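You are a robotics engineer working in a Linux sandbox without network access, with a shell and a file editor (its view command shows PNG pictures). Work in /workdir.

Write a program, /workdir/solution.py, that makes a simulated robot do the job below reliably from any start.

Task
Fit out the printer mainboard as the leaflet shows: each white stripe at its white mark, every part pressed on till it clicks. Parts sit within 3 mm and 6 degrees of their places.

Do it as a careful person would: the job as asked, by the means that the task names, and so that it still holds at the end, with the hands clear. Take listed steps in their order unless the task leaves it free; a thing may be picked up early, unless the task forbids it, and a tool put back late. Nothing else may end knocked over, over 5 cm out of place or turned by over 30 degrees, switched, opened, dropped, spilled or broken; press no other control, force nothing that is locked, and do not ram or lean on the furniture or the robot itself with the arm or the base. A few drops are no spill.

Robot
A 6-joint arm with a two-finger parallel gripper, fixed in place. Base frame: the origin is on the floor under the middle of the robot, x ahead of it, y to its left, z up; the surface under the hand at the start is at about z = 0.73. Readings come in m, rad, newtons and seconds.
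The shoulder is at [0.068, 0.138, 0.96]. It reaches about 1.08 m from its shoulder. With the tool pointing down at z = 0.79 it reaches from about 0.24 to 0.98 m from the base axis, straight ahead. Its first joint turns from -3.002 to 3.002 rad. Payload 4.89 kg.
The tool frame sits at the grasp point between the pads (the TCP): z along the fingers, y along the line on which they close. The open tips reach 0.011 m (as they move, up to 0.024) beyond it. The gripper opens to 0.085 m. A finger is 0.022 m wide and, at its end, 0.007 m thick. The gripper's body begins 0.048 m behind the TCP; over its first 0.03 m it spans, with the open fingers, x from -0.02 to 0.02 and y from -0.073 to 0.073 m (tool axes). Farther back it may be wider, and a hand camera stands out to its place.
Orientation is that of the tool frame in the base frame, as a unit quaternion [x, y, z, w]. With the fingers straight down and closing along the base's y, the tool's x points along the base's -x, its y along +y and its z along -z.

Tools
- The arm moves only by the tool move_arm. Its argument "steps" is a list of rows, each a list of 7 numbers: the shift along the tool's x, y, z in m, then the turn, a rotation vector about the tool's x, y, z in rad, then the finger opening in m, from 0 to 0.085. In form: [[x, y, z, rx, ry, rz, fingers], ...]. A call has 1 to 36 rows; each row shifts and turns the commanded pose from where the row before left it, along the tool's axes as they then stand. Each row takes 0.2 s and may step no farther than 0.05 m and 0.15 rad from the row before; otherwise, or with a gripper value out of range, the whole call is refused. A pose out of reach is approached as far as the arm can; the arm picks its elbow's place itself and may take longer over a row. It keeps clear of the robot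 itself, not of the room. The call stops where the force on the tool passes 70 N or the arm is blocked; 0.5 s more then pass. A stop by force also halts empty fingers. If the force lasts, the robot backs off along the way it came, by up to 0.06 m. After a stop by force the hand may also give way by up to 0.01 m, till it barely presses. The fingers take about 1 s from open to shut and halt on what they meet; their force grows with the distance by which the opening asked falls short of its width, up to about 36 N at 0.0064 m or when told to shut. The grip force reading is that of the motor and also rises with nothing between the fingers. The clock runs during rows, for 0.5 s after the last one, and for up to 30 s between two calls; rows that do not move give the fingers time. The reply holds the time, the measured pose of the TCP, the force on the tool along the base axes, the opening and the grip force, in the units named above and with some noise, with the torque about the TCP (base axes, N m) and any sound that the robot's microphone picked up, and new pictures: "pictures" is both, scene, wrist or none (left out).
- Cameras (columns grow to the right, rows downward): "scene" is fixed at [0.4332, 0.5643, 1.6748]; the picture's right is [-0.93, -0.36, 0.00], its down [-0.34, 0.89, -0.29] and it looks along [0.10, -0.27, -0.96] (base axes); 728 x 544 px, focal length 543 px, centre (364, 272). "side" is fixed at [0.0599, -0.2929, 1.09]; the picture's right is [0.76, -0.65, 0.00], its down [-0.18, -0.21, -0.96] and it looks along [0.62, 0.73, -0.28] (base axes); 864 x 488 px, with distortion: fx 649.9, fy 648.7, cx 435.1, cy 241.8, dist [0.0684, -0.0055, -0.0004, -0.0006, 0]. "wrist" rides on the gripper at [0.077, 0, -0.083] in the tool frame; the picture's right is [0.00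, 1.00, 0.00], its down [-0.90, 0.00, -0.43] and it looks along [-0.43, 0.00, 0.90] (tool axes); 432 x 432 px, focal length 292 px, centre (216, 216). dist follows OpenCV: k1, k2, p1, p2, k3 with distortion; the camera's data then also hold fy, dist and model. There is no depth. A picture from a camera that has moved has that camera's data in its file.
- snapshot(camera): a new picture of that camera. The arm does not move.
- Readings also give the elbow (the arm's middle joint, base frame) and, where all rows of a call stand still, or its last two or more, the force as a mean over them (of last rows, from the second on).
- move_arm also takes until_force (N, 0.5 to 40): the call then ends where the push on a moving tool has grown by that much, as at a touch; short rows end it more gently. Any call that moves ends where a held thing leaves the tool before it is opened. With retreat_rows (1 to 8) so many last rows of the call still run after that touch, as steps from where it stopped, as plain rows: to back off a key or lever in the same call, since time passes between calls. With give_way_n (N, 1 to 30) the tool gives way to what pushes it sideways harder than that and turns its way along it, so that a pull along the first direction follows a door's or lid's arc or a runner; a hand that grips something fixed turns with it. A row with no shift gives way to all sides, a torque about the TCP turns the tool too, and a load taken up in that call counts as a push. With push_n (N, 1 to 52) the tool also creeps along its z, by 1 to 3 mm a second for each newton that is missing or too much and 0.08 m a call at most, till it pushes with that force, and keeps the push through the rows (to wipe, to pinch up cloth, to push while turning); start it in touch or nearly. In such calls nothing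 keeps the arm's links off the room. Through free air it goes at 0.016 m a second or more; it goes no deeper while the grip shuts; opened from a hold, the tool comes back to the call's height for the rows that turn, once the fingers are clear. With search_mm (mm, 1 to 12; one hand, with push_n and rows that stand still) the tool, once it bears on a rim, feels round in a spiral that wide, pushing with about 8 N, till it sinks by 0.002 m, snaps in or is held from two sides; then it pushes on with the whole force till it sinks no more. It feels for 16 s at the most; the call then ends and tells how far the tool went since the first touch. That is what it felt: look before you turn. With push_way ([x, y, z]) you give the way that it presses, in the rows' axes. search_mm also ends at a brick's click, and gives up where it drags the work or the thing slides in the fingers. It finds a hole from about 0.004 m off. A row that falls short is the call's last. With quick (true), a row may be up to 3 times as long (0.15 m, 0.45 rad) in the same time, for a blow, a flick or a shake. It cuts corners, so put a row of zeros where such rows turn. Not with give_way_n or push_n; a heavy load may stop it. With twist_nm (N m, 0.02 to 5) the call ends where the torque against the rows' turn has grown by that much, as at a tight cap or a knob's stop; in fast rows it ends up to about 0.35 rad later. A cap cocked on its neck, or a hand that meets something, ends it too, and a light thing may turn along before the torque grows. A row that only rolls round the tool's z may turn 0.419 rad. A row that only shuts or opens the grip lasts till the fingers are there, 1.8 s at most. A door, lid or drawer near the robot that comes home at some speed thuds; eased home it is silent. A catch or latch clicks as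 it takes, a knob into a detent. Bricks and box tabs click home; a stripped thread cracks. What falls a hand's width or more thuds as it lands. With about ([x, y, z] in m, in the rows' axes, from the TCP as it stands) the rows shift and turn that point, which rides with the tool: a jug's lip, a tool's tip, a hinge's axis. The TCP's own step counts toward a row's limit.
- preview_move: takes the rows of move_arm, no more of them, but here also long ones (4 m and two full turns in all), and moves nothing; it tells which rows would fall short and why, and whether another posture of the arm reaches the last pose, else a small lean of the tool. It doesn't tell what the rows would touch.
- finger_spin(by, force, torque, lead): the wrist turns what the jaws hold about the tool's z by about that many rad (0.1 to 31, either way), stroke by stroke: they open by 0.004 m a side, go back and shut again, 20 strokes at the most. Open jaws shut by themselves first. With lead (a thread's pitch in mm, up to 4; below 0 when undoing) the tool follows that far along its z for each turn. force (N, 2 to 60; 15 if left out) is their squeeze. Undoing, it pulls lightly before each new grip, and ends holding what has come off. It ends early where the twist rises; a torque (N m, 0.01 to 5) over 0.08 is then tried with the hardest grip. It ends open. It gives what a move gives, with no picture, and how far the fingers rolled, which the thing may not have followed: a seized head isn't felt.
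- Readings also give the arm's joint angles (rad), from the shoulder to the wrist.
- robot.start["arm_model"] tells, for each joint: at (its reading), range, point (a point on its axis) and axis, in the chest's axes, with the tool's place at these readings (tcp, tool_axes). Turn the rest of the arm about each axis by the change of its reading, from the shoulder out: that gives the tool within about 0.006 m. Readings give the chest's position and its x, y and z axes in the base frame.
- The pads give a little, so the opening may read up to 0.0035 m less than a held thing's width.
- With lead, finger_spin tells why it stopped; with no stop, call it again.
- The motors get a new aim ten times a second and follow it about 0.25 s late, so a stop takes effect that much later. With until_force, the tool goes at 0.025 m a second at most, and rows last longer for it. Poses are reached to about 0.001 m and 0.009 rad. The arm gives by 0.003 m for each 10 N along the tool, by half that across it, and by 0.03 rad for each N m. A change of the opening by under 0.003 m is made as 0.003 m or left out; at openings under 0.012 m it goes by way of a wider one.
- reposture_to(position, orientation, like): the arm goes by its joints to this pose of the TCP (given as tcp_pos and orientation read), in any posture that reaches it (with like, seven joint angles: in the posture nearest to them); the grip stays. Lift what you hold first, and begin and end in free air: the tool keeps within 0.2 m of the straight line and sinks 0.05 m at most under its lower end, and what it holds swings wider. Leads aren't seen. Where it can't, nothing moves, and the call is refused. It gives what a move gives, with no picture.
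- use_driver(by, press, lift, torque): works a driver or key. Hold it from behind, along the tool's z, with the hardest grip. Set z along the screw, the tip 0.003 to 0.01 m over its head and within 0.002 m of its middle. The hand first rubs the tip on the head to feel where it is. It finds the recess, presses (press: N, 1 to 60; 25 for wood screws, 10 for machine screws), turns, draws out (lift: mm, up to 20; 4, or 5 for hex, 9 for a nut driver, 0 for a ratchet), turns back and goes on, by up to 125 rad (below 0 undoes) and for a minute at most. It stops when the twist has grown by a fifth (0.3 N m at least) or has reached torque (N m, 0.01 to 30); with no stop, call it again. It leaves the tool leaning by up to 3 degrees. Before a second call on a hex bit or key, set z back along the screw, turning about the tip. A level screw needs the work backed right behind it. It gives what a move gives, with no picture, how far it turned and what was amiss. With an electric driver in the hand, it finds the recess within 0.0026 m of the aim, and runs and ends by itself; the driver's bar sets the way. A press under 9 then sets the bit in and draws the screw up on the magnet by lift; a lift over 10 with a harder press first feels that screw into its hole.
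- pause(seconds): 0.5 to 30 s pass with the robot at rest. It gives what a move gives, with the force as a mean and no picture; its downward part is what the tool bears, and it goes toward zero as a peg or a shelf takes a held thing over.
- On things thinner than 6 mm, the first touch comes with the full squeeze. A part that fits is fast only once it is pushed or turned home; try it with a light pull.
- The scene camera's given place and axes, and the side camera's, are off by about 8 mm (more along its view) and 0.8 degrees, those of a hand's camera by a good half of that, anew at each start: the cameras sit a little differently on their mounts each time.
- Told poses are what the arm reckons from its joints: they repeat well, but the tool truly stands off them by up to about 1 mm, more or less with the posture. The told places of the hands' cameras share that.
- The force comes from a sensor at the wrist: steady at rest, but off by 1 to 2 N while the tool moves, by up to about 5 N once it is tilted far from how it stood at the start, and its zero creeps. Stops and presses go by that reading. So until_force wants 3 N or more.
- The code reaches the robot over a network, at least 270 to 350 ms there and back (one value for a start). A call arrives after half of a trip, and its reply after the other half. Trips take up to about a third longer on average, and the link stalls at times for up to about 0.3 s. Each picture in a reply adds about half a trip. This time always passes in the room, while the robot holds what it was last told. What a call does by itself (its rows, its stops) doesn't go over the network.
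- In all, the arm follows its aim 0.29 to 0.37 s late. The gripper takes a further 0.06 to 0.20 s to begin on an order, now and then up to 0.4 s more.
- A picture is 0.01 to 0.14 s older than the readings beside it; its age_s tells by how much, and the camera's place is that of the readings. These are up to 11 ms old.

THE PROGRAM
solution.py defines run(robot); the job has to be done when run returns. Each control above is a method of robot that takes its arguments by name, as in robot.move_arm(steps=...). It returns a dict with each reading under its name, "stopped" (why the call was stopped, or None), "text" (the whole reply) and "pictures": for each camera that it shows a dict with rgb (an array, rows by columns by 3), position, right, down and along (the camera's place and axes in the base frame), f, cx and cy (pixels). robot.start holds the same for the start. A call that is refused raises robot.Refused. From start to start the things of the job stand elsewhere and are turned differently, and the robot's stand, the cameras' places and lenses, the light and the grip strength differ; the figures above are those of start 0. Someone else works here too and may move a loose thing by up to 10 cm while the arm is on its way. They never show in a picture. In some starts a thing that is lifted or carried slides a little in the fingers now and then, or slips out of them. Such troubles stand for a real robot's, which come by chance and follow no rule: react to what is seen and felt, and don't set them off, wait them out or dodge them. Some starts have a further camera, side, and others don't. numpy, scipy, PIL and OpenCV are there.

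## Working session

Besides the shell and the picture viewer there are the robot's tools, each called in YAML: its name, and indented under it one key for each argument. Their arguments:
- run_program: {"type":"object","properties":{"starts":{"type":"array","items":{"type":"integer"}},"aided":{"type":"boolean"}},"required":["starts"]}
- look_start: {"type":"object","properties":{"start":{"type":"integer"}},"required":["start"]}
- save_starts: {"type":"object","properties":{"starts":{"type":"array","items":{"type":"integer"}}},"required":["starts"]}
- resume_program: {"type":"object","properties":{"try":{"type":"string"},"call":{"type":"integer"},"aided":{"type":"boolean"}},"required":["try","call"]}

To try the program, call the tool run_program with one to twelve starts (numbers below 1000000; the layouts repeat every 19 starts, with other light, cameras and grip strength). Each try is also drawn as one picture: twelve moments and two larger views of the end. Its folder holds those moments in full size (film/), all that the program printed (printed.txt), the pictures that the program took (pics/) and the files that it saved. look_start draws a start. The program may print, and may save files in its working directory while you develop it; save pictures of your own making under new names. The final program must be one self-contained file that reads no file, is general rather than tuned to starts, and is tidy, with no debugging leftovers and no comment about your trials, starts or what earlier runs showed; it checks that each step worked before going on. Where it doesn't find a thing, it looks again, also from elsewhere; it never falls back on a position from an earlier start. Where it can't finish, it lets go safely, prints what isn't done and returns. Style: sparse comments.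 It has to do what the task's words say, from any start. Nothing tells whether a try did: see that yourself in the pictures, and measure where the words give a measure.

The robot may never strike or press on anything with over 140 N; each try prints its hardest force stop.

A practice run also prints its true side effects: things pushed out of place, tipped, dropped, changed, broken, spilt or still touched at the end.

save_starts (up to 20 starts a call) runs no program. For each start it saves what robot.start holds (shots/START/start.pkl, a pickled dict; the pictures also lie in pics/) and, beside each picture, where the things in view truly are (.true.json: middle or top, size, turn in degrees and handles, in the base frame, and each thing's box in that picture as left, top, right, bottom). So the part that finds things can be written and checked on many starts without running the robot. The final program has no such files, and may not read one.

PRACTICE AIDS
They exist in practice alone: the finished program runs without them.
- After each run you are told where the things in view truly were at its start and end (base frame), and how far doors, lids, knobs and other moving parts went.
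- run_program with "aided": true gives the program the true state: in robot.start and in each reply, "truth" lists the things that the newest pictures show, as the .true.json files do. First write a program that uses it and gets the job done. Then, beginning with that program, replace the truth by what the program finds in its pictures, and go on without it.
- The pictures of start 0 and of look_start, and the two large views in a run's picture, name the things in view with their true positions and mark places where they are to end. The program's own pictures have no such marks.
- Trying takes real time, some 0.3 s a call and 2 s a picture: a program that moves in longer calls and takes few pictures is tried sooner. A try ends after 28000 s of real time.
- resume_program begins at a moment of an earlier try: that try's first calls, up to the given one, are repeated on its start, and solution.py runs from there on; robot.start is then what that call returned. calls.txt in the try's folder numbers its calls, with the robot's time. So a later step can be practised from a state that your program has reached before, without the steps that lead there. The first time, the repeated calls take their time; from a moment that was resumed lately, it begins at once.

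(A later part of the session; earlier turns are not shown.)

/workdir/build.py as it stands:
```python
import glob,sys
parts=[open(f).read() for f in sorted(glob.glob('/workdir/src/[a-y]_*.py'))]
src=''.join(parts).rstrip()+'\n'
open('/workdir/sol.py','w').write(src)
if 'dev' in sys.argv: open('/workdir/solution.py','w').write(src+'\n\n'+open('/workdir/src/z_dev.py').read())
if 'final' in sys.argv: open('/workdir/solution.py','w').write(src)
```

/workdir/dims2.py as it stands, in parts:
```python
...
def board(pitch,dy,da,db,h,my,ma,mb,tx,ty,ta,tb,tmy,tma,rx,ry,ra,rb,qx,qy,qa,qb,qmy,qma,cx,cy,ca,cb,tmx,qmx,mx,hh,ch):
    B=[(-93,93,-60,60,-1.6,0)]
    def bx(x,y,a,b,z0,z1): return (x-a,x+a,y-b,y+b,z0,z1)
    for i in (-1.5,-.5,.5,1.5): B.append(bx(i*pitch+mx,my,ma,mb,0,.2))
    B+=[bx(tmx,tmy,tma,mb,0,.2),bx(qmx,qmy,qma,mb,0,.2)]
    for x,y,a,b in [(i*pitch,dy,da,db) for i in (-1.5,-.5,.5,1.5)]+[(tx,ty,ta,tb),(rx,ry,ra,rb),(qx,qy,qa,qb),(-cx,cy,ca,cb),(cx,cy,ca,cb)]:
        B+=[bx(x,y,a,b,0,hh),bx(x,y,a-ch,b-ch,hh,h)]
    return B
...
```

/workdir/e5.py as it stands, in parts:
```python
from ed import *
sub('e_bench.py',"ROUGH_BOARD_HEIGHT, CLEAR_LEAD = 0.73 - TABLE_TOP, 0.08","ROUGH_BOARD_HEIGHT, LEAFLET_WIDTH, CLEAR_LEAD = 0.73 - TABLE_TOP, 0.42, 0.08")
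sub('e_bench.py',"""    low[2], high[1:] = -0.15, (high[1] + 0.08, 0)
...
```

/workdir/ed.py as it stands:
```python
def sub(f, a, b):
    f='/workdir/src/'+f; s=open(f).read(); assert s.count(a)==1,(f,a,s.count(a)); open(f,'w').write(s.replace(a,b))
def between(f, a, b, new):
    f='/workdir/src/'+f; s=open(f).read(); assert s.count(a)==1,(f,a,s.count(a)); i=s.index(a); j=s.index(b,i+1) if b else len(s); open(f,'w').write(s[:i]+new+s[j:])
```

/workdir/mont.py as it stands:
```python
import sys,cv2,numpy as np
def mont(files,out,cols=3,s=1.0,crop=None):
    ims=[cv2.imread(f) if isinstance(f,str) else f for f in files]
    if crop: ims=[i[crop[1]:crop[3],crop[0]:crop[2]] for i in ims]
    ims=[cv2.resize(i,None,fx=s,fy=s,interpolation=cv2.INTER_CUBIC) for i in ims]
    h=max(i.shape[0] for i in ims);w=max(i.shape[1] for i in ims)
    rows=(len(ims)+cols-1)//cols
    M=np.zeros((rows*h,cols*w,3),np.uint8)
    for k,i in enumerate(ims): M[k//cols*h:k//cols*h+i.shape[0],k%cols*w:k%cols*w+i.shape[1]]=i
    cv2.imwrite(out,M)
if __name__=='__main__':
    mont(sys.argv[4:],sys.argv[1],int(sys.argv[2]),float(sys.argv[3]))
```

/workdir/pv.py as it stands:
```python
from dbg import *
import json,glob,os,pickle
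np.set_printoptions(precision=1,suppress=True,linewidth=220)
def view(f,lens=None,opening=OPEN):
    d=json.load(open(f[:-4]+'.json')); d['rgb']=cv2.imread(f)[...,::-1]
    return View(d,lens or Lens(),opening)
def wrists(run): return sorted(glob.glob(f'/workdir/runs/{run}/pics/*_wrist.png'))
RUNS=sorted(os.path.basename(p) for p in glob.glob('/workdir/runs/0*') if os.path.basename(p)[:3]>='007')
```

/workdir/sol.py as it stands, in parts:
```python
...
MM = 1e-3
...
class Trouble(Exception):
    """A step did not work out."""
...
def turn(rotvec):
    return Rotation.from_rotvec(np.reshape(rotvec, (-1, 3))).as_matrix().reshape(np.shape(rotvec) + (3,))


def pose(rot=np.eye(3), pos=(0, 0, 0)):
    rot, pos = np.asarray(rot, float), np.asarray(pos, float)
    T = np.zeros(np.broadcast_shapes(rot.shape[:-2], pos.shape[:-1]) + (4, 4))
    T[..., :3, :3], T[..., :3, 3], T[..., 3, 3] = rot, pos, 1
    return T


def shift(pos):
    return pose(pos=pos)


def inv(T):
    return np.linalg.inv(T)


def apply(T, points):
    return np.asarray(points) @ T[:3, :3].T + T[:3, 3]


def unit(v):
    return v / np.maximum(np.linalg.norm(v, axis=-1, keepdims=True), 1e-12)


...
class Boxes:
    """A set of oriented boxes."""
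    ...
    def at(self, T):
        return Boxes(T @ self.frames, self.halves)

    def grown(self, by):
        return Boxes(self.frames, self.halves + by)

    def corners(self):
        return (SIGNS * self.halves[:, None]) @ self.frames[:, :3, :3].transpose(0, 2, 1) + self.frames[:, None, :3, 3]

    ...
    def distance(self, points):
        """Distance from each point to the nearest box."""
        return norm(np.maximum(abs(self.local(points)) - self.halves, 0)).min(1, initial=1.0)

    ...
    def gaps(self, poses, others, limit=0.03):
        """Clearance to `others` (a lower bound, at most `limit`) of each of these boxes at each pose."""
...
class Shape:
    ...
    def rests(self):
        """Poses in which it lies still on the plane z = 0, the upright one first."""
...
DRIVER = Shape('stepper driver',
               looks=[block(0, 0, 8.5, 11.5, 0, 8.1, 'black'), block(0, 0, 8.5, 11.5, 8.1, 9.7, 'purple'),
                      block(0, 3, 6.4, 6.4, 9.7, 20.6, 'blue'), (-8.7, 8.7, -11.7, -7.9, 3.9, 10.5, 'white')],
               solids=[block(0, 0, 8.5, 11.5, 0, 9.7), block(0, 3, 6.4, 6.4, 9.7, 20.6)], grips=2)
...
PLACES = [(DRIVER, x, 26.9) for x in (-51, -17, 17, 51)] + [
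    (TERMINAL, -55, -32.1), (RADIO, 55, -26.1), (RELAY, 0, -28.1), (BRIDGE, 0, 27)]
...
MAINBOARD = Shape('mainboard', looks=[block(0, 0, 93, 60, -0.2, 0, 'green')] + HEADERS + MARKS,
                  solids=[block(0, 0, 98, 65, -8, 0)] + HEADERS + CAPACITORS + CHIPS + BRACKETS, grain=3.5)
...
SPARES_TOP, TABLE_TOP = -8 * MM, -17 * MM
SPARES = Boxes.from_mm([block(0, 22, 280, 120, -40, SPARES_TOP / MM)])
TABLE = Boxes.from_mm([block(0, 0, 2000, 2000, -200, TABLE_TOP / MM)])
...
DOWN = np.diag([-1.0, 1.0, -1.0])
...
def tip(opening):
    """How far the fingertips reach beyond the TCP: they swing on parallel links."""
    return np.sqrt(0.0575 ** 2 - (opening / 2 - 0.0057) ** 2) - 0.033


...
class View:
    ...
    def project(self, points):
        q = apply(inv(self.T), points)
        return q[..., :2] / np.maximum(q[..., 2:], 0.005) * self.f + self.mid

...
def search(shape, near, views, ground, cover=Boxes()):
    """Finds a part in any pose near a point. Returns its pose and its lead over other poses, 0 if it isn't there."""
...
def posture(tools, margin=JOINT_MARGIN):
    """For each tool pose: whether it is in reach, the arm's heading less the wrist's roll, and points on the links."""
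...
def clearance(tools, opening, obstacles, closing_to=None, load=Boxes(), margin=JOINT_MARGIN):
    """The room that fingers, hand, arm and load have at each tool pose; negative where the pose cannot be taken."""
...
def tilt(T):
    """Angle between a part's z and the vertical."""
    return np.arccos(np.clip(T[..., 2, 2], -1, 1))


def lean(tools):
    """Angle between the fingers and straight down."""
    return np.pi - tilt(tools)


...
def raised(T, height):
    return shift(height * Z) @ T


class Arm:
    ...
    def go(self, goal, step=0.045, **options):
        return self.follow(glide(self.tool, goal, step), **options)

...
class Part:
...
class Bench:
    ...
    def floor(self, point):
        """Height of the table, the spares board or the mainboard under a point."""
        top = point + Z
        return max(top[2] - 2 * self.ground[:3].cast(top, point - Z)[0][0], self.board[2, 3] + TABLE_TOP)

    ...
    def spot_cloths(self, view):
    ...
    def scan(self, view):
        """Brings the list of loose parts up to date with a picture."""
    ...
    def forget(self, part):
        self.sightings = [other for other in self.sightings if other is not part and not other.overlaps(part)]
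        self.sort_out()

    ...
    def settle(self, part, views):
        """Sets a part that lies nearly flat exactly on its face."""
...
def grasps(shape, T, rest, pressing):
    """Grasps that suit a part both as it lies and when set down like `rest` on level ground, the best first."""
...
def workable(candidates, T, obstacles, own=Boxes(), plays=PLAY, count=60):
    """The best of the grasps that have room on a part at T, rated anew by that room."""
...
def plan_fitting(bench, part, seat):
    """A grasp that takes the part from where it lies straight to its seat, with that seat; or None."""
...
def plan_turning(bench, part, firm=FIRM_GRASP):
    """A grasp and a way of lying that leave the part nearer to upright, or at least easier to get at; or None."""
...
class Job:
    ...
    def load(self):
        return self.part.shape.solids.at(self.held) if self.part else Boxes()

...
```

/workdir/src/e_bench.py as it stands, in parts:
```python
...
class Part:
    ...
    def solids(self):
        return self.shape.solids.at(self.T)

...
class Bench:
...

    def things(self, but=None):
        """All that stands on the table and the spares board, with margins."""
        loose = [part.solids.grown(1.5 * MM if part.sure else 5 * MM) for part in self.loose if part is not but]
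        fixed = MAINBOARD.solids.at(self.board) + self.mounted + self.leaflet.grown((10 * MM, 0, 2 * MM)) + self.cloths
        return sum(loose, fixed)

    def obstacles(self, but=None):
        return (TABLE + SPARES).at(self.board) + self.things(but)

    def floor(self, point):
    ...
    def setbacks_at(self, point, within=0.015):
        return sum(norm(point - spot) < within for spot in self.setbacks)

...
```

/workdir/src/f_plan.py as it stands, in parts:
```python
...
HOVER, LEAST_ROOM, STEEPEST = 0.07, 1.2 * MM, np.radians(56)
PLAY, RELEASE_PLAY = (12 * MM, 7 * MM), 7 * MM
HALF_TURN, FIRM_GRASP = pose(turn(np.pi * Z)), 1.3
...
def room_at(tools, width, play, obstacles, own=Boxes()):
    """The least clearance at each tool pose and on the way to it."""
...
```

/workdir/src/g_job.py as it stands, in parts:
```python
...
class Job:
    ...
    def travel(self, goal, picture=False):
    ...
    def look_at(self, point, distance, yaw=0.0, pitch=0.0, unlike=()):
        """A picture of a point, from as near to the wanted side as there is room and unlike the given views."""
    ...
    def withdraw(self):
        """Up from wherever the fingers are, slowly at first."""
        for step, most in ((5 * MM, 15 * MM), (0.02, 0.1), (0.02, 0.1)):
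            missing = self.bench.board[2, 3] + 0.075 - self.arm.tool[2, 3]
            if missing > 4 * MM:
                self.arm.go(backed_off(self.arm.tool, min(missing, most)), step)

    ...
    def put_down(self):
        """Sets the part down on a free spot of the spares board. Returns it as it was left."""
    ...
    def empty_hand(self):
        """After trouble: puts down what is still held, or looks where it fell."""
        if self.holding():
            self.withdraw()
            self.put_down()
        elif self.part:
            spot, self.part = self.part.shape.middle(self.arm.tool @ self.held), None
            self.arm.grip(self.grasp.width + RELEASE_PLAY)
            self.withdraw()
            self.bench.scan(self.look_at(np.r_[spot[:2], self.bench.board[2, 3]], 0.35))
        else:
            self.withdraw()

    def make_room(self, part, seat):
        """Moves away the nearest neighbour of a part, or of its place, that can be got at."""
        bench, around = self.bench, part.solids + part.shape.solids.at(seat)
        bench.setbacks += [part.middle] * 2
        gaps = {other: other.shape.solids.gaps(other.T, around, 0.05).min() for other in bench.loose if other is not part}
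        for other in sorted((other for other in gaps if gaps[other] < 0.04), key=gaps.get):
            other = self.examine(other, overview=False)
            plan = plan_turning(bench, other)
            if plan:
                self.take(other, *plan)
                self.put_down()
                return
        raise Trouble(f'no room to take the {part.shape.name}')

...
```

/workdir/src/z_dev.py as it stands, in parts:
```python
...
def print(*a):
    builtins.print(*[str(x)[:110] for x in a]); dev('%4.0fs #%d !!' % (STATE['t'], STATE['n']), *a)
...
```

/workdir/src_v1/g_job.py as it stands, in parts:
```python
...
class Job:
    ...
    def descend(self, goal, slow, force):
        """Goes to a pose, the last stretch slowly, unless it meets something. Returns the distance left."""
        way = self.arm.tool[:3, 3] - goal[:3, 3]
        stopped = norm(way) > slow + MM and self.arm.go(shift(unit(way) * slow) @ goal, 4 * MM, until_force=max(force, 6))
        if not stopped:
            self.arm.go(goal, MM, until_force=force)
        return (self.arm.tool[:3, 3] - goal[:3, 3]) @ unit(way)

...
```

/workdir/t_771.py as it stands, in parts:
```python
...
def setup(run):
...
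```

View /workdir/m1.png

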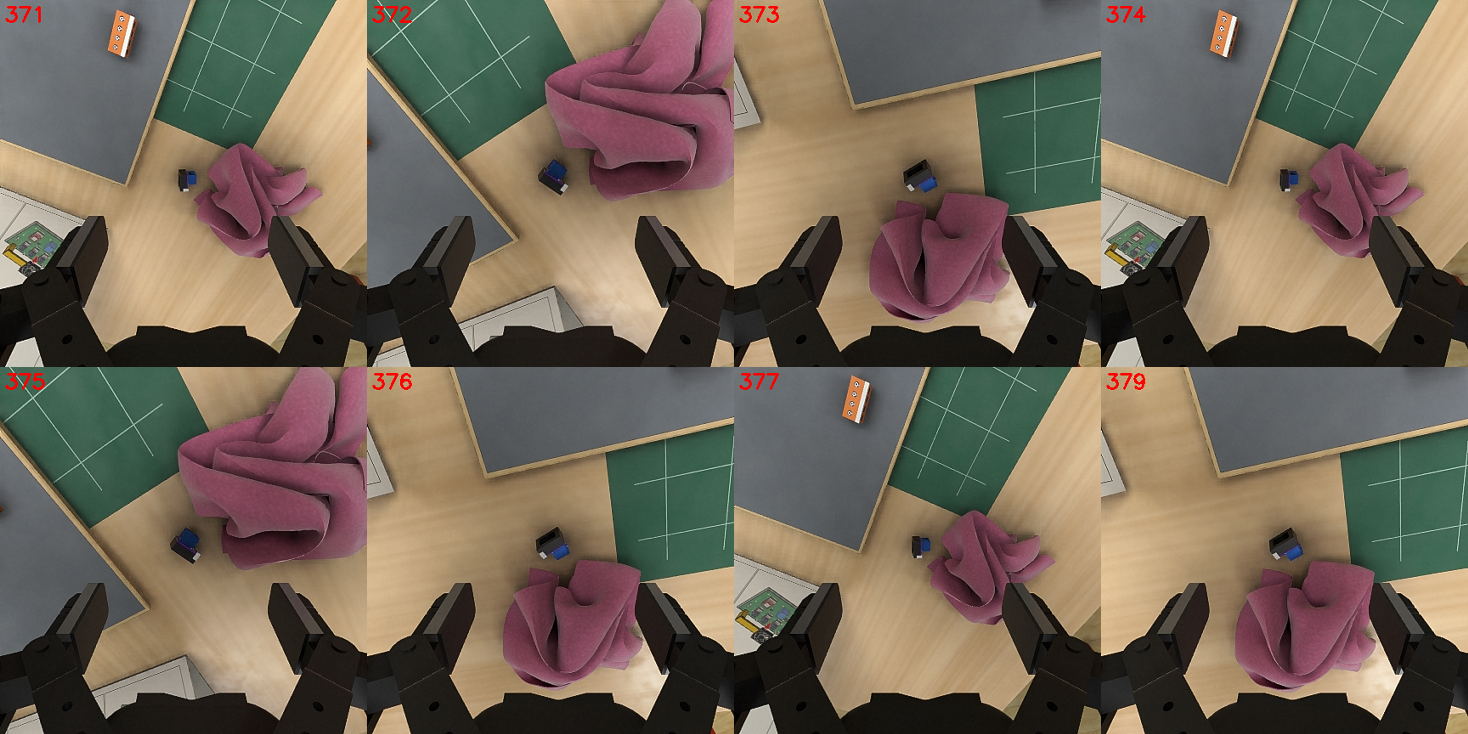

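View /workdir/runs/014_start912357/film.png

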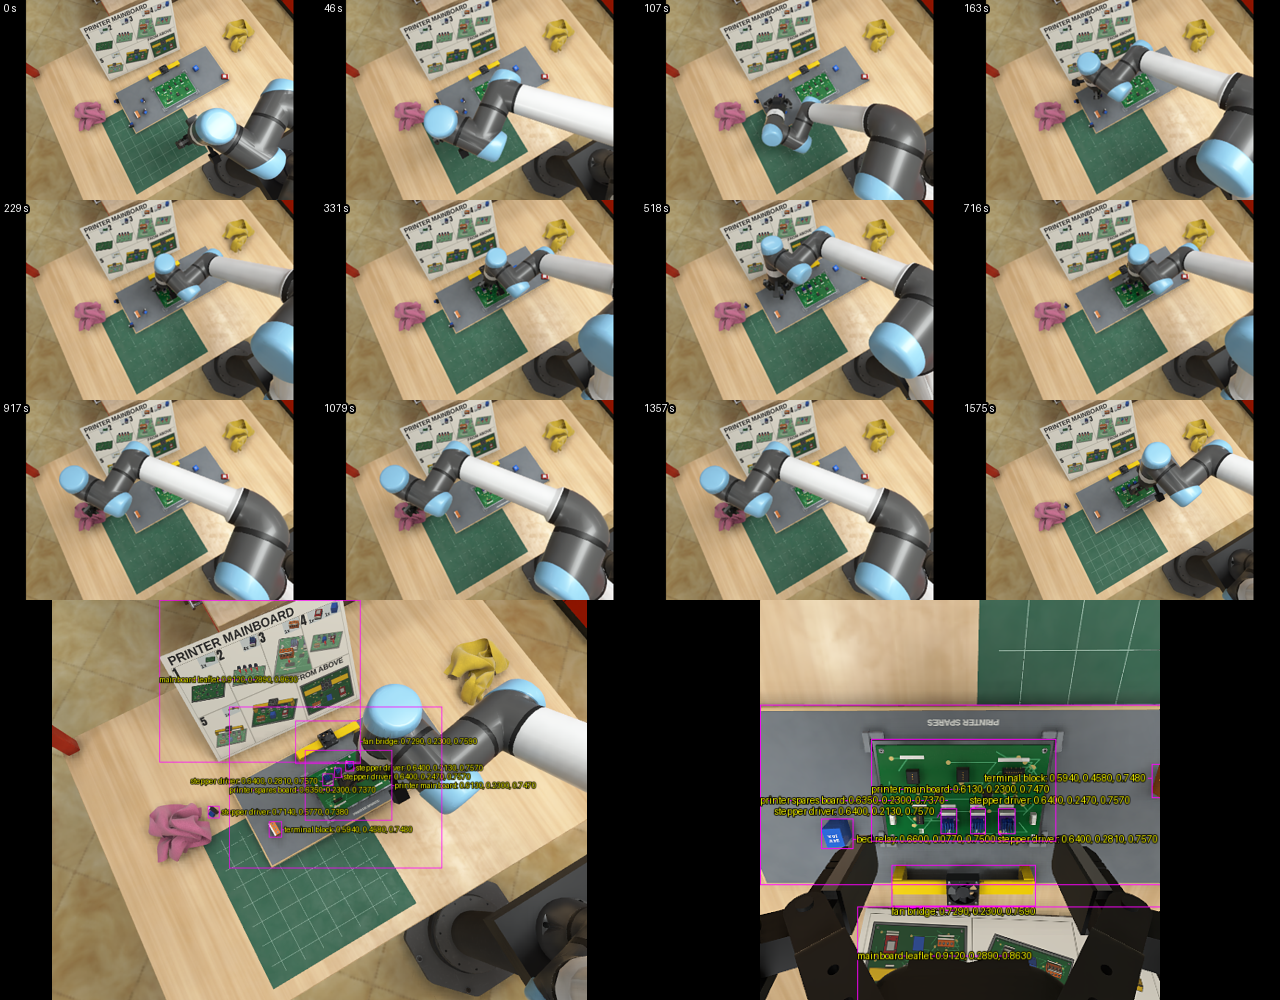

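```bash
cd /workdir && cat src/a_geom.py; grep -n "def fingers" -A75 src/b_shapes.py | head -130
```

```text
"""Fits out the printer mainboard: drivers, terminal block, radio, relay, then the fan bridge."""
import itertools
from contextlib import suppress
from dataclasses import dataclass
from functools import cached_property

import cv2
import numpy as np
from scipy.optimize import least_squares
from scipy.spatial import ConvexHull
from scipy.spatial.transform import Rotation

MM = 1e-3
X, Y, Z = np.eye(3)
SIGNS = np.array(list(itertools.product((-1, 1), repeat=3)))


class Trouble(Exception):
    """A step did not work out."""


# ---------------------------------------------------------------- geometry

def turn(rotvec):
    return Rotation.from_rotvec(np.reshape(rotvec, (-1, 3))).as_matrix().reshape(np.shape(rotvec) + (3,))


def pose(rot=np.eye(3), pos=(0, 0, 0)):
    rot, pos = np.asarray(rot, float), np.asarray(pos, float)
    T = np.zeros(np.broadcast_shapes(rot.shape[:-2], pos.shape[:-1]) + (4, 4))
    T[..., :3, :3], T[..., :3, 3], T[..., 3, 3] = rot, pos, 1
    return T


def shift(pos):
    return pose(pos=pos)


def inv(T):
    return np.linalg.inv(T)


def apply(T, points):
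    return np.asarray(points) @ T[:3, :3].T + T[:3, 3]


def unit(v):
    return v / np.maximum(np.linalg.norm(v, axis=-1, keepdims=True), 1e-12)


def norm(v):
    return np.linalg.norm(v, axis=-1)


def angle_between(A, B):
    trace = (A[..., :3, :3] * B[..., :3, :3]).sum((-1, -2))
    return np.arccos(np.clip((trace - 1) / 2, -1, 1))


def swing(a, b):
    """Rotation vector of the shortest turn from direction a to direction b."""
    axis = np.cross(a, b)
    if norm(axis) < 1e-9:
        axis = np.cross(a, X if abs(a[0]) < 0.9 else Y) * 1e-9
    return unit(axis) * np.arctan2(norm(np.cross(a, b)), np.dot(a, b))


def nudged(T, step, centre):
    """T shifted by step[:3] and turned by step[3:] about its own point `centre`."""
    rot = turn(step[..., 3:]) @ T[..., :3, :3]
    return pose(rot, T[..., :3, 3] + step[..., :3] + (T[..., :3, :3] - rot) @ centre)


def sphere_points(n):
    z = 1 - (2 * np.arange(n) + 1) / n
    a = np.arange(n) * np.pi * (3 - 5 ** 0.5)
    return np.c_[np.sqrt(1 - z * z) * np.cos(a), np.sqrt(1 - z * z) * np.sin(a), z]


class Boxes:
    """A set of oriented boxes."""

    def __init__(self, frames=(), halves=()):
        self.frames = np.reshape(frames, (-1, 4, 4))
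        self.halves = np.reshape(halves, (-1, 3))

    @classmethod
    def from_mm(cls, rows):
        """Rows of x0, x1, y0, y1, z0, z1."""
        ends = np.array([row[:6] for row in rows], float).reshape(-1, 3, 2) * MM
        return cls(shift(ends.mean(2)), abs(ends[..., 1] - ends[..., 0]) / 2)

    def __add__(self, other):
        return Boxes(np.r_[self.frames, other.frames], np.r_[self.halves, other.halves])

    def __getitem__(self, which):
        return Boxes(self.frames[which], self.halves[which])

    def __len__(self):
        return len(self.halves)

    def at(self, T):
        return Boxes(T @ self.frames, self.halves)

    def grown(self, by):
        return Boxes(self.frames, self.halves + by)

    def corners(self):
        return (SIGNS * self.halves[:, None]) @ self.frames[:, :3, :3].transpose(0, 2, 1) + self.frames[:, None, :3, 3]

    def local(self, points):
        return np.einsum('nbi,bij->nbj', np.reshape(points, (-1, 1, 3)) - self.frames[:, :3, 3], self.frames[:, :3, :3])

    def distance(self, points):
        """Distance from each point to the nearest box."""
        return norm(np.maximum(abs(self.local(points)) - self.halves, 0)).min(1, initial=1.0)

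    def cast(self, eye, points):
        """First box on each ray from the eye: its range (1 at the point) and its index (-1 for none)."""
        origin = self.local(eye)
        way = self.local(points) - origin
        way[abs(way) < 1e-12] = 1e-12
        a, b = (-self.halves - origin) / way, (self.halves - origin) / way
        near, far = np.minimum(a, b).max(2), np.maximum(a, b).min(2)
        near[(near > far) | (far < 0)] = np.inf
        first = near.min(1)
        return first, np.where(np.isfinite(first), near.argmin(1), -1)

    def gaps(self, poses, others, limit=0.03):
        """Clearance to `others` (a lower bound, at most `limit`) of each of these boxes at each pose."""
        poses = np.reshape(poses, (-1, 4, 4))
        if len(poses) > 1000:
            return np.vstack([self.gaps(poses[k:k + 1000], others, limit) for k in range(0, len(poses), 1000)])
        frames = poses[:, None] @ self.frames
        out = np.full(frames.shape[:2], limit)
        rough = norm(np.maximum(abs(others.local(frames[..., :3, 3])) - others.halves, 0))
        n, i, j = np.nonzero(rough.reshape(*out.shape, len(others)) < (norm(self.halves) + limit)[:, None])
        if len(n):
            rel = inv(others.frames)[j] @ frames[n, i]
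            rot, mine, theirs = rel[:, :3, :3].transpose(0, 2, 1), self.halves[i], others.halves[j]
            crossed = np.cross(rot[:, :, None], np.eye(3)).reshape(-1, 9, 3)
            axes = unit(np.concatenate([np.broadcast_to(np.eye(3), rot.shape), rot, crossed], 1))
            apart = (abs(axes @ rel[:, :3, 3:]) - abs(axes) @ theirs[..., None]
                     - abs(axes @ rel[:, :3, :3]) @ mine[..., None])[..., 0]
            np.minimum.at(out, (n, i), np.where(norm(axes) > 0.5, apart, -1).max(1))
        return out


134:def fingers(opening, closing_to=None):
135-    """The pads and their backs, swept over a range of openings."""
136-    narrow = opening if closing_to is None else closing_to
137-    inner, outer, end = narrow / 2 / MM, opening / 2 / MM, tip(narrow) / MM
138-    return Boxes.from_mm([(-x, x, side * inner, side * (outer + y), end - 38, end - z)
139-                          for side in (-1, 1) for x, y, z in ((11, 7.5, 0), (7.5, 13.5, 6))])
140-
141-
142-def hand_body(opening):
143-    half, end = opening / 2 / MM, tip(opening) / MM
144-    knuckles = [(-19, 19, side * half, side * (half + 33), -50, end - 37) for side in (-1, 1)]
145-    return (Boxes.from_mm(knuckles + [(-20, 20, -73, 73, -80, -44), (-39, 39, -42, 42, -200, -72),
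146-                                      (-60, -38, -20, 20, -118, -72), (38, 80, -6, 6, -122, -92)])
147-            + Boxes.from_mm([(-15, 15, -15, 15, -28, 1)]).at(CAMERA))
148-
149-
```

```bash
cd /workdir && cat > t_912.py <<'E'
from t_771 import *
run='014_start912357'; lens,b=setup(run); fs=wrists(run)
for f in fs[9:]:
    v=view(f,lens)
    if v.tool[2,3]<0.93: continue
    for box,pix in b.spot_cloths(v):
        if b.cloths.distance(box.corners()[0]).max()>0.02: b.cloths+=box; print(os.path.basename(f),box.frames[0,:3,3]*1e3,box.halves*2e3)
vs=[view(f,lens) for f in fs[-9:-7]]
T,lead=search(DRIVER,np.array([0.714,0.577,0.739]),vs,b.ground); p=Part(DRIVER,T); p.sure=True; b.settle(p,vs); b.loose=[p]
print(p.middle*1e3,lead,tilt(p.T))
pickle.dump((b.board,b.leaflet.frames,b.leaflet.halves,b.cloths.frames,b.cloths.halves,p.T),open('c912.pkl','wb'))
ims=[]
for v in [view(f,lens) for f in fs[-10:-7]]:
    im=np.clip(v.rgb[...,::-1],0,255).astype(np.uint8).copy()
    for box in b.cloths.corners():
        q=box.copy(); q[:,2]=np.maximum(q[:,2],b.board[2,3]+TABLE_TOP)
        for z in (q[:,2].min(),):
            h=cv2.convexHull(v.project(q[abs(q[:,2]-z)<1e-4]).astype(np.int32)); cv2.polylines(im,[h],True,(0,255,255),1)
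    ims.append(im)
mont(ims,'/workdir/m1.png',3,1.1)
print(plan_turning(b,p))
E
python3 t_912.py
```

```text
013_wrist.png [ 723.2 -224.6  729.4] [[127.7 188.5 130. ]]
016_wrist.png [711.3 657.6 729.4] [[145.3 127.1 130. ]]
017_wrist.png [709.6 621.2 729.4] [[163.9  52.8 130. ]]
059_wrist.png [714.3 629.3 729.4] [[166.4  93.4 130. ]]
061_wrist.png [699.4 658.2 729.4] [[176.7  71.2 130. ]]
102_wrist.png [729.6 630.8 729.4] [[166.5  56.5 130. ]]
144_wrist.png [705.3 652.5 729.4] [[142.5 153.2 130. ]]
158_wrist.png [686.5 671.2 729.4] [[168.9 110.6 130. ]]
178_wrist.png [726.9 625.2 729.4] [[179.4  80.7 130. ]]
[714.4 574.3 738. ] 0.4091809081435499 100.90506357940288
None
```

View /workdir/m1.png

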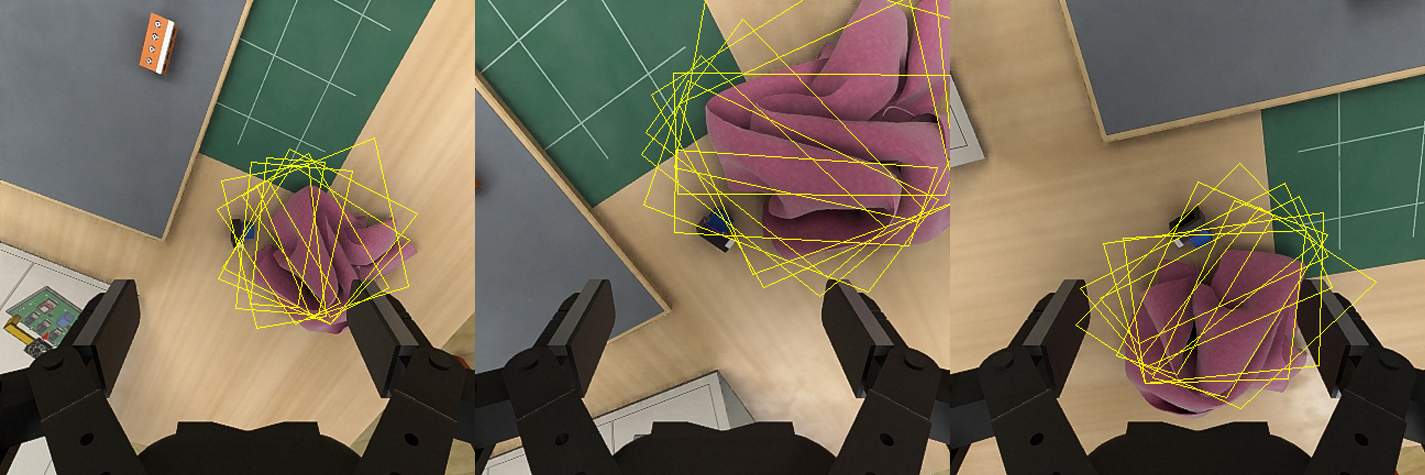

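```bash
cd /workdir && python3 - <<'E'
from ed import *
sub('e_bench.py','''        """All that stands on the table and the spares board, with margins."""
        loose = [part.solids.grown(1.5 * MM if part.sure else 5 * MM) for part in self.loose if part is not but]
        fixed = MAINBOARD.solids.at(self.board) + self.mounted + self.leaflet.grown((10 * MM, 0, 2 * MM)) + self.cloths
        return sum(loose, fixed)

    def obstacles(self, but=None):
        return (TABLE + SPARES).at(self.board) + self.things(but)
''','''        """All else that stands about, with margins. The wide one of the cloths shrinks with each setback at the part."""
        loose = [other.solids.grown(1.5 * MM if other.sure else 5 * MM) for other in self.loose if other is not part]
        fixed = MAINBOARD.solids.at(self.board) + self.mounted + self.leaflet.grown((10 * MM, 0, 2 * MM))
        return sum(loose, fixed) + self.cloths.grown(-5 * MM * self.setbacks_at(part.middle))

    def obstacles(self, part):
        return (TABLE + SPARES).at(self.board) + self.things(part)
''')
sub('e_bench.py','    def things(self, but=None):','    def things(self, part):')
E
grep -n "obstacles(\|things(" src/*.py; python3 build.py
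cat > t_912c.py <<'E'
from pv import *
import time
board,lf,lh,cf,ch,T=pickle.load(open('c912.pkl','rb'))
b=Bench(board); b.leaflet=Boxes(lf,lh); b.cloths=Boxes(cf,ch); p=Part(DRIVER,T); p.sure=True; b.loose=[p]
print('leaflet',lf[0].round(3).tolist(),lh*1e3,'board',board[:3,3]*1e3, SPARES.at(board).corners().max((0,1))*1e3)
for k in range(6):
    t=time.time(); r=plan_turning(b,p)
    print(k,r and ('merit %.2f w %.0f lean %.0f'%(r[0].merit,r[0].width*1e3,np.degrees(lean(p.T@r[0].tool))),(p.T@r[0].tool)[:3,2].round(2).tolist(),(p.T@r[0].tool)[:3,0].round(2).tolist(),'to',round(np.degrees(sol.tilt(r[1])))),'%.1fs'%(time.time()-t))
    b.setbacks+=[p.middle]*2
E
python3 t_912c.py
```

```text
src/e_bench.py:121:    def things(self, part):
src/e_bench.py:127:    def obstacles(self, part):
src/e_bench.py:128:        return (TABLE + SPARES).at(self.board) + self.things(part)
src/f_plan.py:112:    shape, obstacles, options = part.shape, bench.obstacles(part), []
src/f_plan.py:124:    things = bench.things(part)
src/f_plan.py:147:    obstacles, onward = bench.obstacles(part), next_grasps(part.shape, rest)
src/f_plan.py:169:    shape, obstacles, options = part.shape, bench.obstacles(part), []
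src/g_job.py:280:        room = clearance(tools, 0, self.bench.obstacles(part))
leaflet [[-0.057, 0.49, -0.87, 0.949], [-0.998, -0.028, 0.05, 0.288], [0.0, 0.871, 0.491, 0.818], [0.0, 0.0, 0.0, 1.0]] [[210.7 143.8  75. ]] board [613.5 230.2 746.4] [756.8 510.9 738.4]
0 None 18.3s
1 None 19.2s
2 ('merit 2.02 w 23 lean 14', [-0.09, 0.23, -0.97], [0.35, -0.9, -0.24], 'to', 101) 7.3s
3 ('merit 2.23 w 23 lean 1', [0.01, -0.01, -1.0], [0.36, -0.93, 0.02], 'to', 101) 3.9s
4 ('merit 2.23 w 23 lean 1', [0.01, -0.01, -1.0], [0.36, -0.93, 0.02], 'to', 101) 4.3s
5 ('merit 2.23 w 23 lean 1', [0.01, -0.01, -1.0], [0.36, -0.93, 0.02], 'to', 101) 4.1s
```

```bash
cd /workdir && cat > t_mc.py <<'E'
from t_771 import *
import time
from multiprocessing import Pool
if not os.path.exists('benches.pkl'):
    B=[]
    for run in sorted(glob.glob('runs/014*')):
        lens,b=setup(os.path.basename(run))
        if len(b.leaflet): B.append((b.board,b.leaflet.frames,b.leaflet.halves))
    pickle.dump(B,open('benches.pkl','wb'))
B=pickle.load(open('benches.pkl','rb'))
def sample(seed):
    rng=np.random.default_rng(seed); board,lf,lh=B[rng.integers(len(B))]
    b=Bench(board); b.leaflet=Boxes(lf,lh)
    k=rng.choice([0,1,2,3,3,4,5,6]); shape=PLACES[k][0]
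    b.fitted=[Part(s,board@shift((x*MM,y*MM,0))) for s,x,y in PLACES[:k]]
    kind=['leaflet','edge','main'][seed%3]
    ob={'leaflet':b.leaflet,'edge':SPARES.at(board),'main':MAINBOARD.solids.at(board)}[kind]
    for _ in range(20000):
        xy=apply(board,(rng.uniform(-.33,.33),rng.uniform(-.15,.25),0)); z=b.floor(xy)
        if z>board[2,3]-MM: continue
        if kind=='edge' and z>board[2,3]+TABLE_TOP+MM: continue
        T=pose(turn(rng.uniform(0,7)*Z),(*xy[:2],z+0.1*MM))@shape.rests[rng.integers(len(shape.rests))]
        if shape.solids.gaps(T,b.ground+b.leaflet+b.mounted).min()<0: continue
        g=shape.solids.gaps(T,ob).min()
        if g<10*MM:
            p=Part(shape,T); p.sure=True; b.loose=[p]
            return b,p,kind,g,board@shift((PLACES[k][1]*MM,PLACES[k][2]*MM,0))
def one(seed):
    s=sample(seed)
    if not s: return None
    b,p,kind,g,seat=s; t=time.time()
    r=plan_fitting(b,p,seat) or plan_turning(b,p)
    return seed,kind,p.shape.name[:5],round(tilt(p.T)),round(g*1e3,1),r and round(float(r[0].merit),2),(apply(inv(b.board),p.middle)*1e3).round().astype(int).tolist(),round(time.time()-t)
if __name__=='__main__':
    R=[r for r in Pool(2).map(one,range(int(sys.argv[1]),int(sys.argv[2])),1) if r]
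    for kind in ('leaflet','edge','main'):
        a=[r for r in R if r[1]==kind]; print(kind,len(a),'none',sum(r[5] is None for r in a),'weak',sum(r[5] is not None and r[5]<1.3 for r in a))
        for r in a:
            if r[5] is None or r[5]<1.0: print('   ',r)
E
time timeout 575 python3 t_mc.py 0 150
```

```text
leaflet 50 none 2 weak 1
    (48, 'leaflet', 'stepp', 90, np.float64(2.7), None, [149, 203, -4], 10)
    (126, 'leaflet', 'stepp', 127, np.float64(2.8), None, [-181, 168, -6], 4)
edge 50 none 0 weak 0
main 50 none 0 weak 0
real	8m17.597s
user	12m33.767s
sys	0m2.411s
```

```bash
cd /workdir && grep -n "def clearance" -A22 src/*.py | cut -d- -f3- ; cat > t_mc2.py <<'E'
from t_mc import *
for seed in (48,126):
    b,p,kind,g,seat=sample(seed); sh=p.shape
    loc=inv(b.board)@p.T; print(seed,'axes in board frame (y toward leaflet)',loc[:3,:3].T.round(2).tolist())
    rest=min(sh.rests,key=lambda r:abs(tilt(r)-tilt(p.T)))
    c=grasps(sh,p.T,rest,False); print(' candidates',len(c),{round(x.width*1e3) for x in c})
    for back in (0,2,4,6,10):
        L=b.leaflet; b.leaflet=L.grown((0,0,-back*MM))
        w=workable(c,p.T,b.obstacles(p),p.solids); r=plan_turning(b,p); b.leaflet=L
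        print('  leaflet back',back,len(w),w and round(w[0].merit,2),r and round(r[0].merit,2))
E
python3 t_mc2.py
```

```text
src/d_arm.py:32:def clearance(tools, opening, obstacles, closing_to=None, load=Boxes(), margin=JOINT_MARGIN):
    """The room that fingers, hand, arm and load have at each tool pose; negative where the pose cannot be taken."""
    reached, _, links = posture(tools, margin)
    room = np.minimum((fingers(opening, closing_to) + load).gaps(tools, obstacles).min(1),
                      hand_body(opening).gaps(tools, obstacles).min(1) - BODY_MARGIN)
    room = np.minimum(room, obstacles.distance(links).reshape(links.shape[:2]).min(1) - LINK_RADIUS)
    return np.where(reached, room, -1.0)


def tilt(T):
    """Angle between a part's z and the vertical."""
    return np.arccos(np.clip(T[..., 2, 2], -1, 1))


def lean(tools):
    """Angle between the fingers and straight down."""
    return np.pi - tilt(tools)


def glide(start, goal, step=0.045, step_angle=0.135):
    """Poses on a straight way to the goal, rolling the way that keeps the wrist within its range."""
    ends = []
    for T in (start, goal):
48 axes in board frame (y toward leaflet) [[-0.18, 0.98, 0.0], [-0.0, -0.0, 1.0], [0.98, 0.18, 0.0]]
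 candidates 0 set()
  leaflet back 0 0 [] None
  leaflet back 2 0 [] None
  leaflet back 4 0 [] None
  leaflet back 6 0 [] None
  leaflet back 10 0 [] None
126 axes in board frame (y toward leaflet) [[-0.55, -0.84, 0.0], [-0.5, 0.33, 0.8], [-0.67, 0.44, -0.6]]
 candidates 17426 {17, 13}
  leaflet back 0 0 [] None
  leaflet back 2 0 [] None
  leaflet back 4 0 [] None
  leaflet back 6 0 [] None
  leaflet back 10 0 [] None
```

```bash
cd /workdir && sed -n 1,31p src/d_arm.py; sed -n 50,200p src/d_arm.py; sed -n 118,133p src/b_shapes.py; cat build.py
```

```text
# ---------------------------------------------------------------- the arm

UPPER_ARM, FOREARM, SIDEWAYS, WRIST_LINK, WRIST_TO_TCP = 0.425, 0.392, 0.134, 0.1, 0.242
SHOULDER = np.array([0.06, 0, 0.96])
LINK_RADIUS, BODY_MARGIN, JOINT_MARGIN = 0.055, 4 * MM, 0.2
STILL = [0.0] * 6


def posture(tools, margin=JOINT_MARGIN):
    """For each tool pose: whether it is in reach, the arm's heading less the wrist's roll, and points on the links."""
    tools = np.reshape(tools, (-1, 4, 4))
    x, z = tools[:, :3, 0], tools[:, :3, 2]
    wrist = tools[:, :3, 3] - WRIST_TO_TCP * z - SHOULDER
    pan = np.arctan2(wrist[:, 1], wrist[:, 0]) - np.arcsin(np.minimum(SIDEWAYS / norm(wrist[:, :2]), 1))
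    out = np.c_[np.cos(pan), np.sin(pan), 0 * pan]
    side = np.cross(Z, out)
    link = unit(np.cross(side, z))
    bend = wrist + WRIST_LINK * link - SIDEWAYS * side
    flex = np.arccos(np.clip((norm(bend) ** 2 - UPPER_ARM ** 2 - FOREARM ** 2) / (2 * UPPER_ARM * FOREARM), -1, 1))
    lift = (np.arctan2((bend * out).sum(1), bend[:, 2])
            - np.arctan2(FOREARM * np.sin(flex), UPPER_ARM + FOREARM * np.cos(flex)))
    nod = lift + flex - np.arctan2(link[:, 2], -(link * out).sum(1))
    roll = np.arctan2((np.cross(link, x) * z).sum(1), (link * x).sum(1))
    sway = np.arcsin(abs((z * side).sum(1)).clip(0, 1))
    spare = np.min([flex - 0.25, 2.8 - flex, nod - 0.4, 3.5 - nod, 3.05 - abs(roll), 1.3 - sway], 0)
    elbow = UPPER_ARM * (out * np.sin(lift)[:, None] + Z * np.cos(lift)[:, None])
    points = [bend + (elbow - bend) * t for t in (0.15, 0.3, 0.5)] + [bend + side * t for t in (0, 0.07, 0.15)]
    points += [wrist, wrist - 0.02 * link, wrist + 0.05 * z]
    return spare > margin, pan - roll, np.stack(points, 1) + SHOULDER



def glide(start, goal, step=0.045, step_angle=0.135):
    """Poses on a straight way to the goal, rolling the way that keeps the wrist within its range."""
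    ends = []
    for T in (start, goal):
        slant = swing(-Z, T[:3, 2])
        level = turn(-slant) @ T[:3, :3] @ DOWN
        rough = posture(T)[1][0]
        yaw = rough + (np.arctan2(level[1, 0], level[0, 0]) - rough + np.pi) % (2 * np.pi) - np.pi
        ends.append(np.r_[T[:3, 3], slant, yaw])
    change = ends[1] - ends[0]
    count = int(max(norm(change[:3]) / step, (norm(change[3:6]) + abs(change[6])) / step_angle)) + 1
    way = ends[0] + change * np.arange(1, count + 1)[:, None] / count
    return pose(turn(way[:, 3:6]) @ turn(way[:, 6:] * Z) @ DOWN, way[:, :3])


def aiming(point, distance, yaw, pitch=0.0):
    """The tool pose at which the wrist camera looks at a point."""
    rot = turn(yaw * Z) @ turn(pitch * Y) @ DOWN
    return pose(rot, point - rot @ apply(CAMERA, distance * Z))


def raised(T, height):
    return shift(height * Z) @ T


class Arm:
    def __init__(self, robot):
        self.robot, self.lens, self.opening = robot, Lens(), OPEN
        self.bias, self.clicks = np.zeros(3), 0
        self.note(robot.start)

    def note(self, reply):
        """Takes in a reply. The camera's told place is the finer reading of the tool's pose."""
        self.width, self.view = reply['gripper_width'], None
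        self.clicks += any(sound in str(reply.get('heard')) for sound in ('snap', 'click'))
        self.tool = pose(Rotation.from_quat(reply['orientation']).as_matrix(), reply['tcp_pos'] + self.bias)
        if 'wrist' in reply.get('pictures', {}):
            self.view = View(reply['pictures']['wrist'], self.lens, self.width)
            self.tool, self.bias = self.view.tool, self.view.tool[:3, 3] - reply['tcp_pos']

    def send(self, rows, picture=False, **options):
        """Runs rows. Returns whether a touch that the options ask for ended them."""
        for first in range(0, len(rows), 36):
            shot = 'wrist' if picture and first + 36 >= len(rows) else 'none'
            steps = [[*row, self.opening] for row in rows[first:first + 36]]
            try:
                reply = self.robot.move_arm(steps=steps, pictures=shot, **options)
            except self.robot.Refused as refusal:
                raise Trouble(f'a move was refused: {refusal}')
            self.note(reply)
            if reply['stopped']:
                if not options or 'left the tool' in reply['stopped']:
                    raise Trouble(reply['stopped'])
                return True
        return False

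    def follow(self, poses, picture=False, **options):
        steps = inv(np.r_[[self.tool], poses[:-1]]) @ poses
        rows = np.c_[steps[:, :3, 3], Rotation.from_matrix(steps[:, :3, :3]).as_rotvec()].tolist()
        return self.send(rows + [STILL] * 2 * picture, picture, **options)

    def go(self, goal, step=0.045, **options):
        return self.follow(glide(self.tool, goal, step), **options)

    def descend(self, goal, slow, force):
        """Goes to a pose, the last stretch slowly, unless it meets something. Returns the distance left."""
        way = self.tool[:3, 3] - goal[:3, 3]
        if norm(way) < slow + 2 * MM or not self.go(shift(unit(way) * slow) @ goal, 4 * MM, until_force=6):
            self.go(goal, MM, until_force=force)
        return (self.tool[:3, 3] - goal[:3, 3]) @ unit(way)

    def press(self, force, **options):
        """Presses along the fingers, then eases off."""
        self.send([STILL] * 11, push_n=force, **options)
        self.send([STILL] * 5, push_n=2)

    def grip(self, opening, picture=False):
        self.opening = float(np.clip(opening, 0, OPEN))
        self.send([STILL], picture)


TABLE = Boxes.from_mm([block(0, 0, 2000, 2000, -200, TABLE_TOP / MM)])


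# ---------------------------------------------------------------- the hand (tool frame)

OPEN = 0.085
CAMERA = pose(np.array([[0, -0.9027, -0.4303], [1, 0, 0], [0, -0.4303, 0.9027]]), (0.077, 0, -0.0826))
DOWN = np.diag([-1.0, 1.0, -1.0])
PAD_HALF_WIDTH, PAD_LENGTH = 11 * MM, 37 * MM


def tip(opening):
    """How far the fingertips reach beyond the TCP: they swing on parallel links."""
    return np.sqrt(0.0575 ** 2 - (opening / 2 - 0.0057) ** 2) - 0.033


import glob,sys
parts=[open(f).read() for f in sorted(glob.glob('/workdir/src/[a-y]_*.py'))]
src=''.join(parts).rstrip()+'\n'
open('/workdir/sol.py','w').write(src)
if 'dev' in sys.argv: open('/workdir/solution.py','w').write(src+'\n\n'+open('/workdir/src/z_dev.py').read())
if 'final' in sys.argv: open('/workdir/solution.py','w').write(src)
```

```bash
cd /workdir && python3 - <<'E'
from ed import *
s=open('src/f_plan.py').read().rstrip('\n')+'''


def plan_dragging(bench, part):
    """A pose of the shut fingers on top of a part, and a way to draw it into more room; or None."""
    obstacles, compass = bench.obstacles(part), turn(np.arange(12)[:, None] * np.pi / 6 * Z)
    ways = compass @ (DRAG * X)
    way = ways[part.shape.solids.gaps(shift(ways) @ part.T, bench.things(part), 0.1).min(1).argmax()]
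    corners = apply(part.T, part.shape.corners)
    top = corners[corners[:, 2] > corners[:, 2].max() - 2 * MM].mean(0)
    for slant in (0, 0.3, 0.6):
        tools = pose(turn(slant * np.cross(Z, unit(way))) @ compass @ DOWN, top) @ shift(-tip(0) * Z)
        free = np.minimum(room_at(tools, 0, 0, obstacles), clearance(shift(way) @ tools, 0, obstacles)) > LEAST_ROOM
        if free.any():
            return tools[np.where(free, abs(posture(tools)[1]), np.inf).argmin()], way
    return None


'''
open('src/f_plan.py','w').write(s)
sub('f_plan.py',"PLAY, RELEASE_PLAY = (12 * MM, 7 * MM), 7 * MM","PLAY, RELEASE_PLAY, DRAG = (12 * MM, 7 * MM), 7 * MM, 25 * MM")
sub('g_job.py','''    def make_room(self, part, seat):
        """Moves away the nearest neighbour of a part, or of its place, that can be got at."""''','''    def drag(self, part, goal, way):
        """Slides a part along with the shut fingers on its top, and looks where it went."""
        arm = self.arm
        arm.opening, part.sure = 0.0, False
        self.travel(raised(goal, HOVER))
        if arm.descend(raised(goal, -6 * MM), 14 * MM, 3) < 12 * MM:
            arm.go(shift(way) @ arm.tool, 2 * MM, until_force=12)
        self.withdraw()
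        self.bench.forget(part)
        self.bench.scan(self.look_at(part.middle, 0.3))

    def make_room(self, part, seat):
        """Moves away the nearest neighbour of a part or of its place that can be got at, or else drags the part."""''')
sub('g_job.py','''                self.put_down()
                return
        raise Trouble(f'no room to take the {part.shape.name}')''','''                self.put_down()
                return
        if plan := plan_dragging(bench, part):
            self.drag(part, *plan)
        else:
            raise Trouble(f'no room to take the {part.shape.name}')''')
E
python3 build.py; tail -c 300 src/f_plan.py | cat -A | tail -5; head -3 src/g_job.py
cat > t_mc3.py <<'E'
from t_mc import *
for seed in (48,126):
    b,p,kind,g,seat=sample(seed)
    for k in range(2):
        r=plan_dragging(b,p); print(seed,r and (np.degrees(lean(r[0])).round(),r[1]*1e3,r[0][:3,1].round(2).tolist()))
        p.T=shift(r[1])@p.T; r=plan_turning(b,p); print('   gap to step',p.shape.solids.gaps(p.T,SPARES.at(b.board)).min()*1e3,'then',r and r[0].merit)
board,lf,lh,cf,ch,T=pickle.load(open('c912.pkl','rb'))
b=Bench(board); b.leaflet=Boxes(lf,lh); b.cloths=Boxes(cf,ch); p=Part(DRIVER,T); p.sure=True; b.loose=[p]
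for k in range(3):
    b.setbacks+=[p.middle]*2; r=plan_dragging(b,p); print(k,r and (np.degrees(lean(r[0])).round(),r[1]*1e3))
E
python3 t_mc3.py; grep -n "" runs/014_start912357/calls.txt | sed -n '215,235p' | tr '\n' ';'
```

```text
        if free.any():$
            return tools[np.where(free, abs(posture(tools)[1]), np.inf).argmin()], way$
    return None$
$
$
# ---------------------------------------------------------------- the job

LOOKOUTS = [(0.52, 0.26, 1.05), (0.62, 0.3, 1.1), (0.55, -0.05, 1.08), (0.45, 0.55, 1.08), (0.5, -0.35, 1.08)]
48 (np.float64(0.0), array([-25.,   0.,   0.]), [0.0, 1.0, 0.0])
   gap to step 26.448573253206145 then 2.1889770721822233
48 (np.float64(0.0), array([-25.,   0.,   0.]), [0.0, 1.0, 0.0])
   gap to step 1.4485809385543729 then 1.4905992701981825
126 (np.float64(17.0), array([ 0., 25.,  0.]), [-0.0, 0.96, -0.3])
   gap to step 10.733932914717101 then None
126 (np.float64(0.0), array([ 0., 25.,  0.]), [0.0, 1.0, 0.0])
   gap to step 10.582015872857085 then 2.0846581780248923
0 None
1 (np.float64(0.0), array([ 21.7, -12.5,   0. ]))
2 (np.float64(0.0), array([ 21.7, -12.5,   0. ]))
215:215 678.8 s move_arm;216:216 682.6 s move_arm;217:217 685.0 s move_arm;218:218 687.0 s move_arm;219:219 688.6 s move_arm;220:220 690.3 s move_arm;221:221 691.7 s move_arm;222:222 693.7 s move_arm;223:223 696.8 s move_arm;224:224 699.8 s move_arm;225:225 702.0 s move_arm;226:226 710.5 s move_arm;227:227 712.4 s move_arm;228:228 714.2 s move_arm;229:229 715.8 s move_arm;230:230 717.2 s move_arm;231:231 719.2 s move_arm;232:232 722.4 s move_arm;233:233 726.4 s move_arm;234:234 731.0 s move_arm;235:235 751.0 s move_arm;
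```

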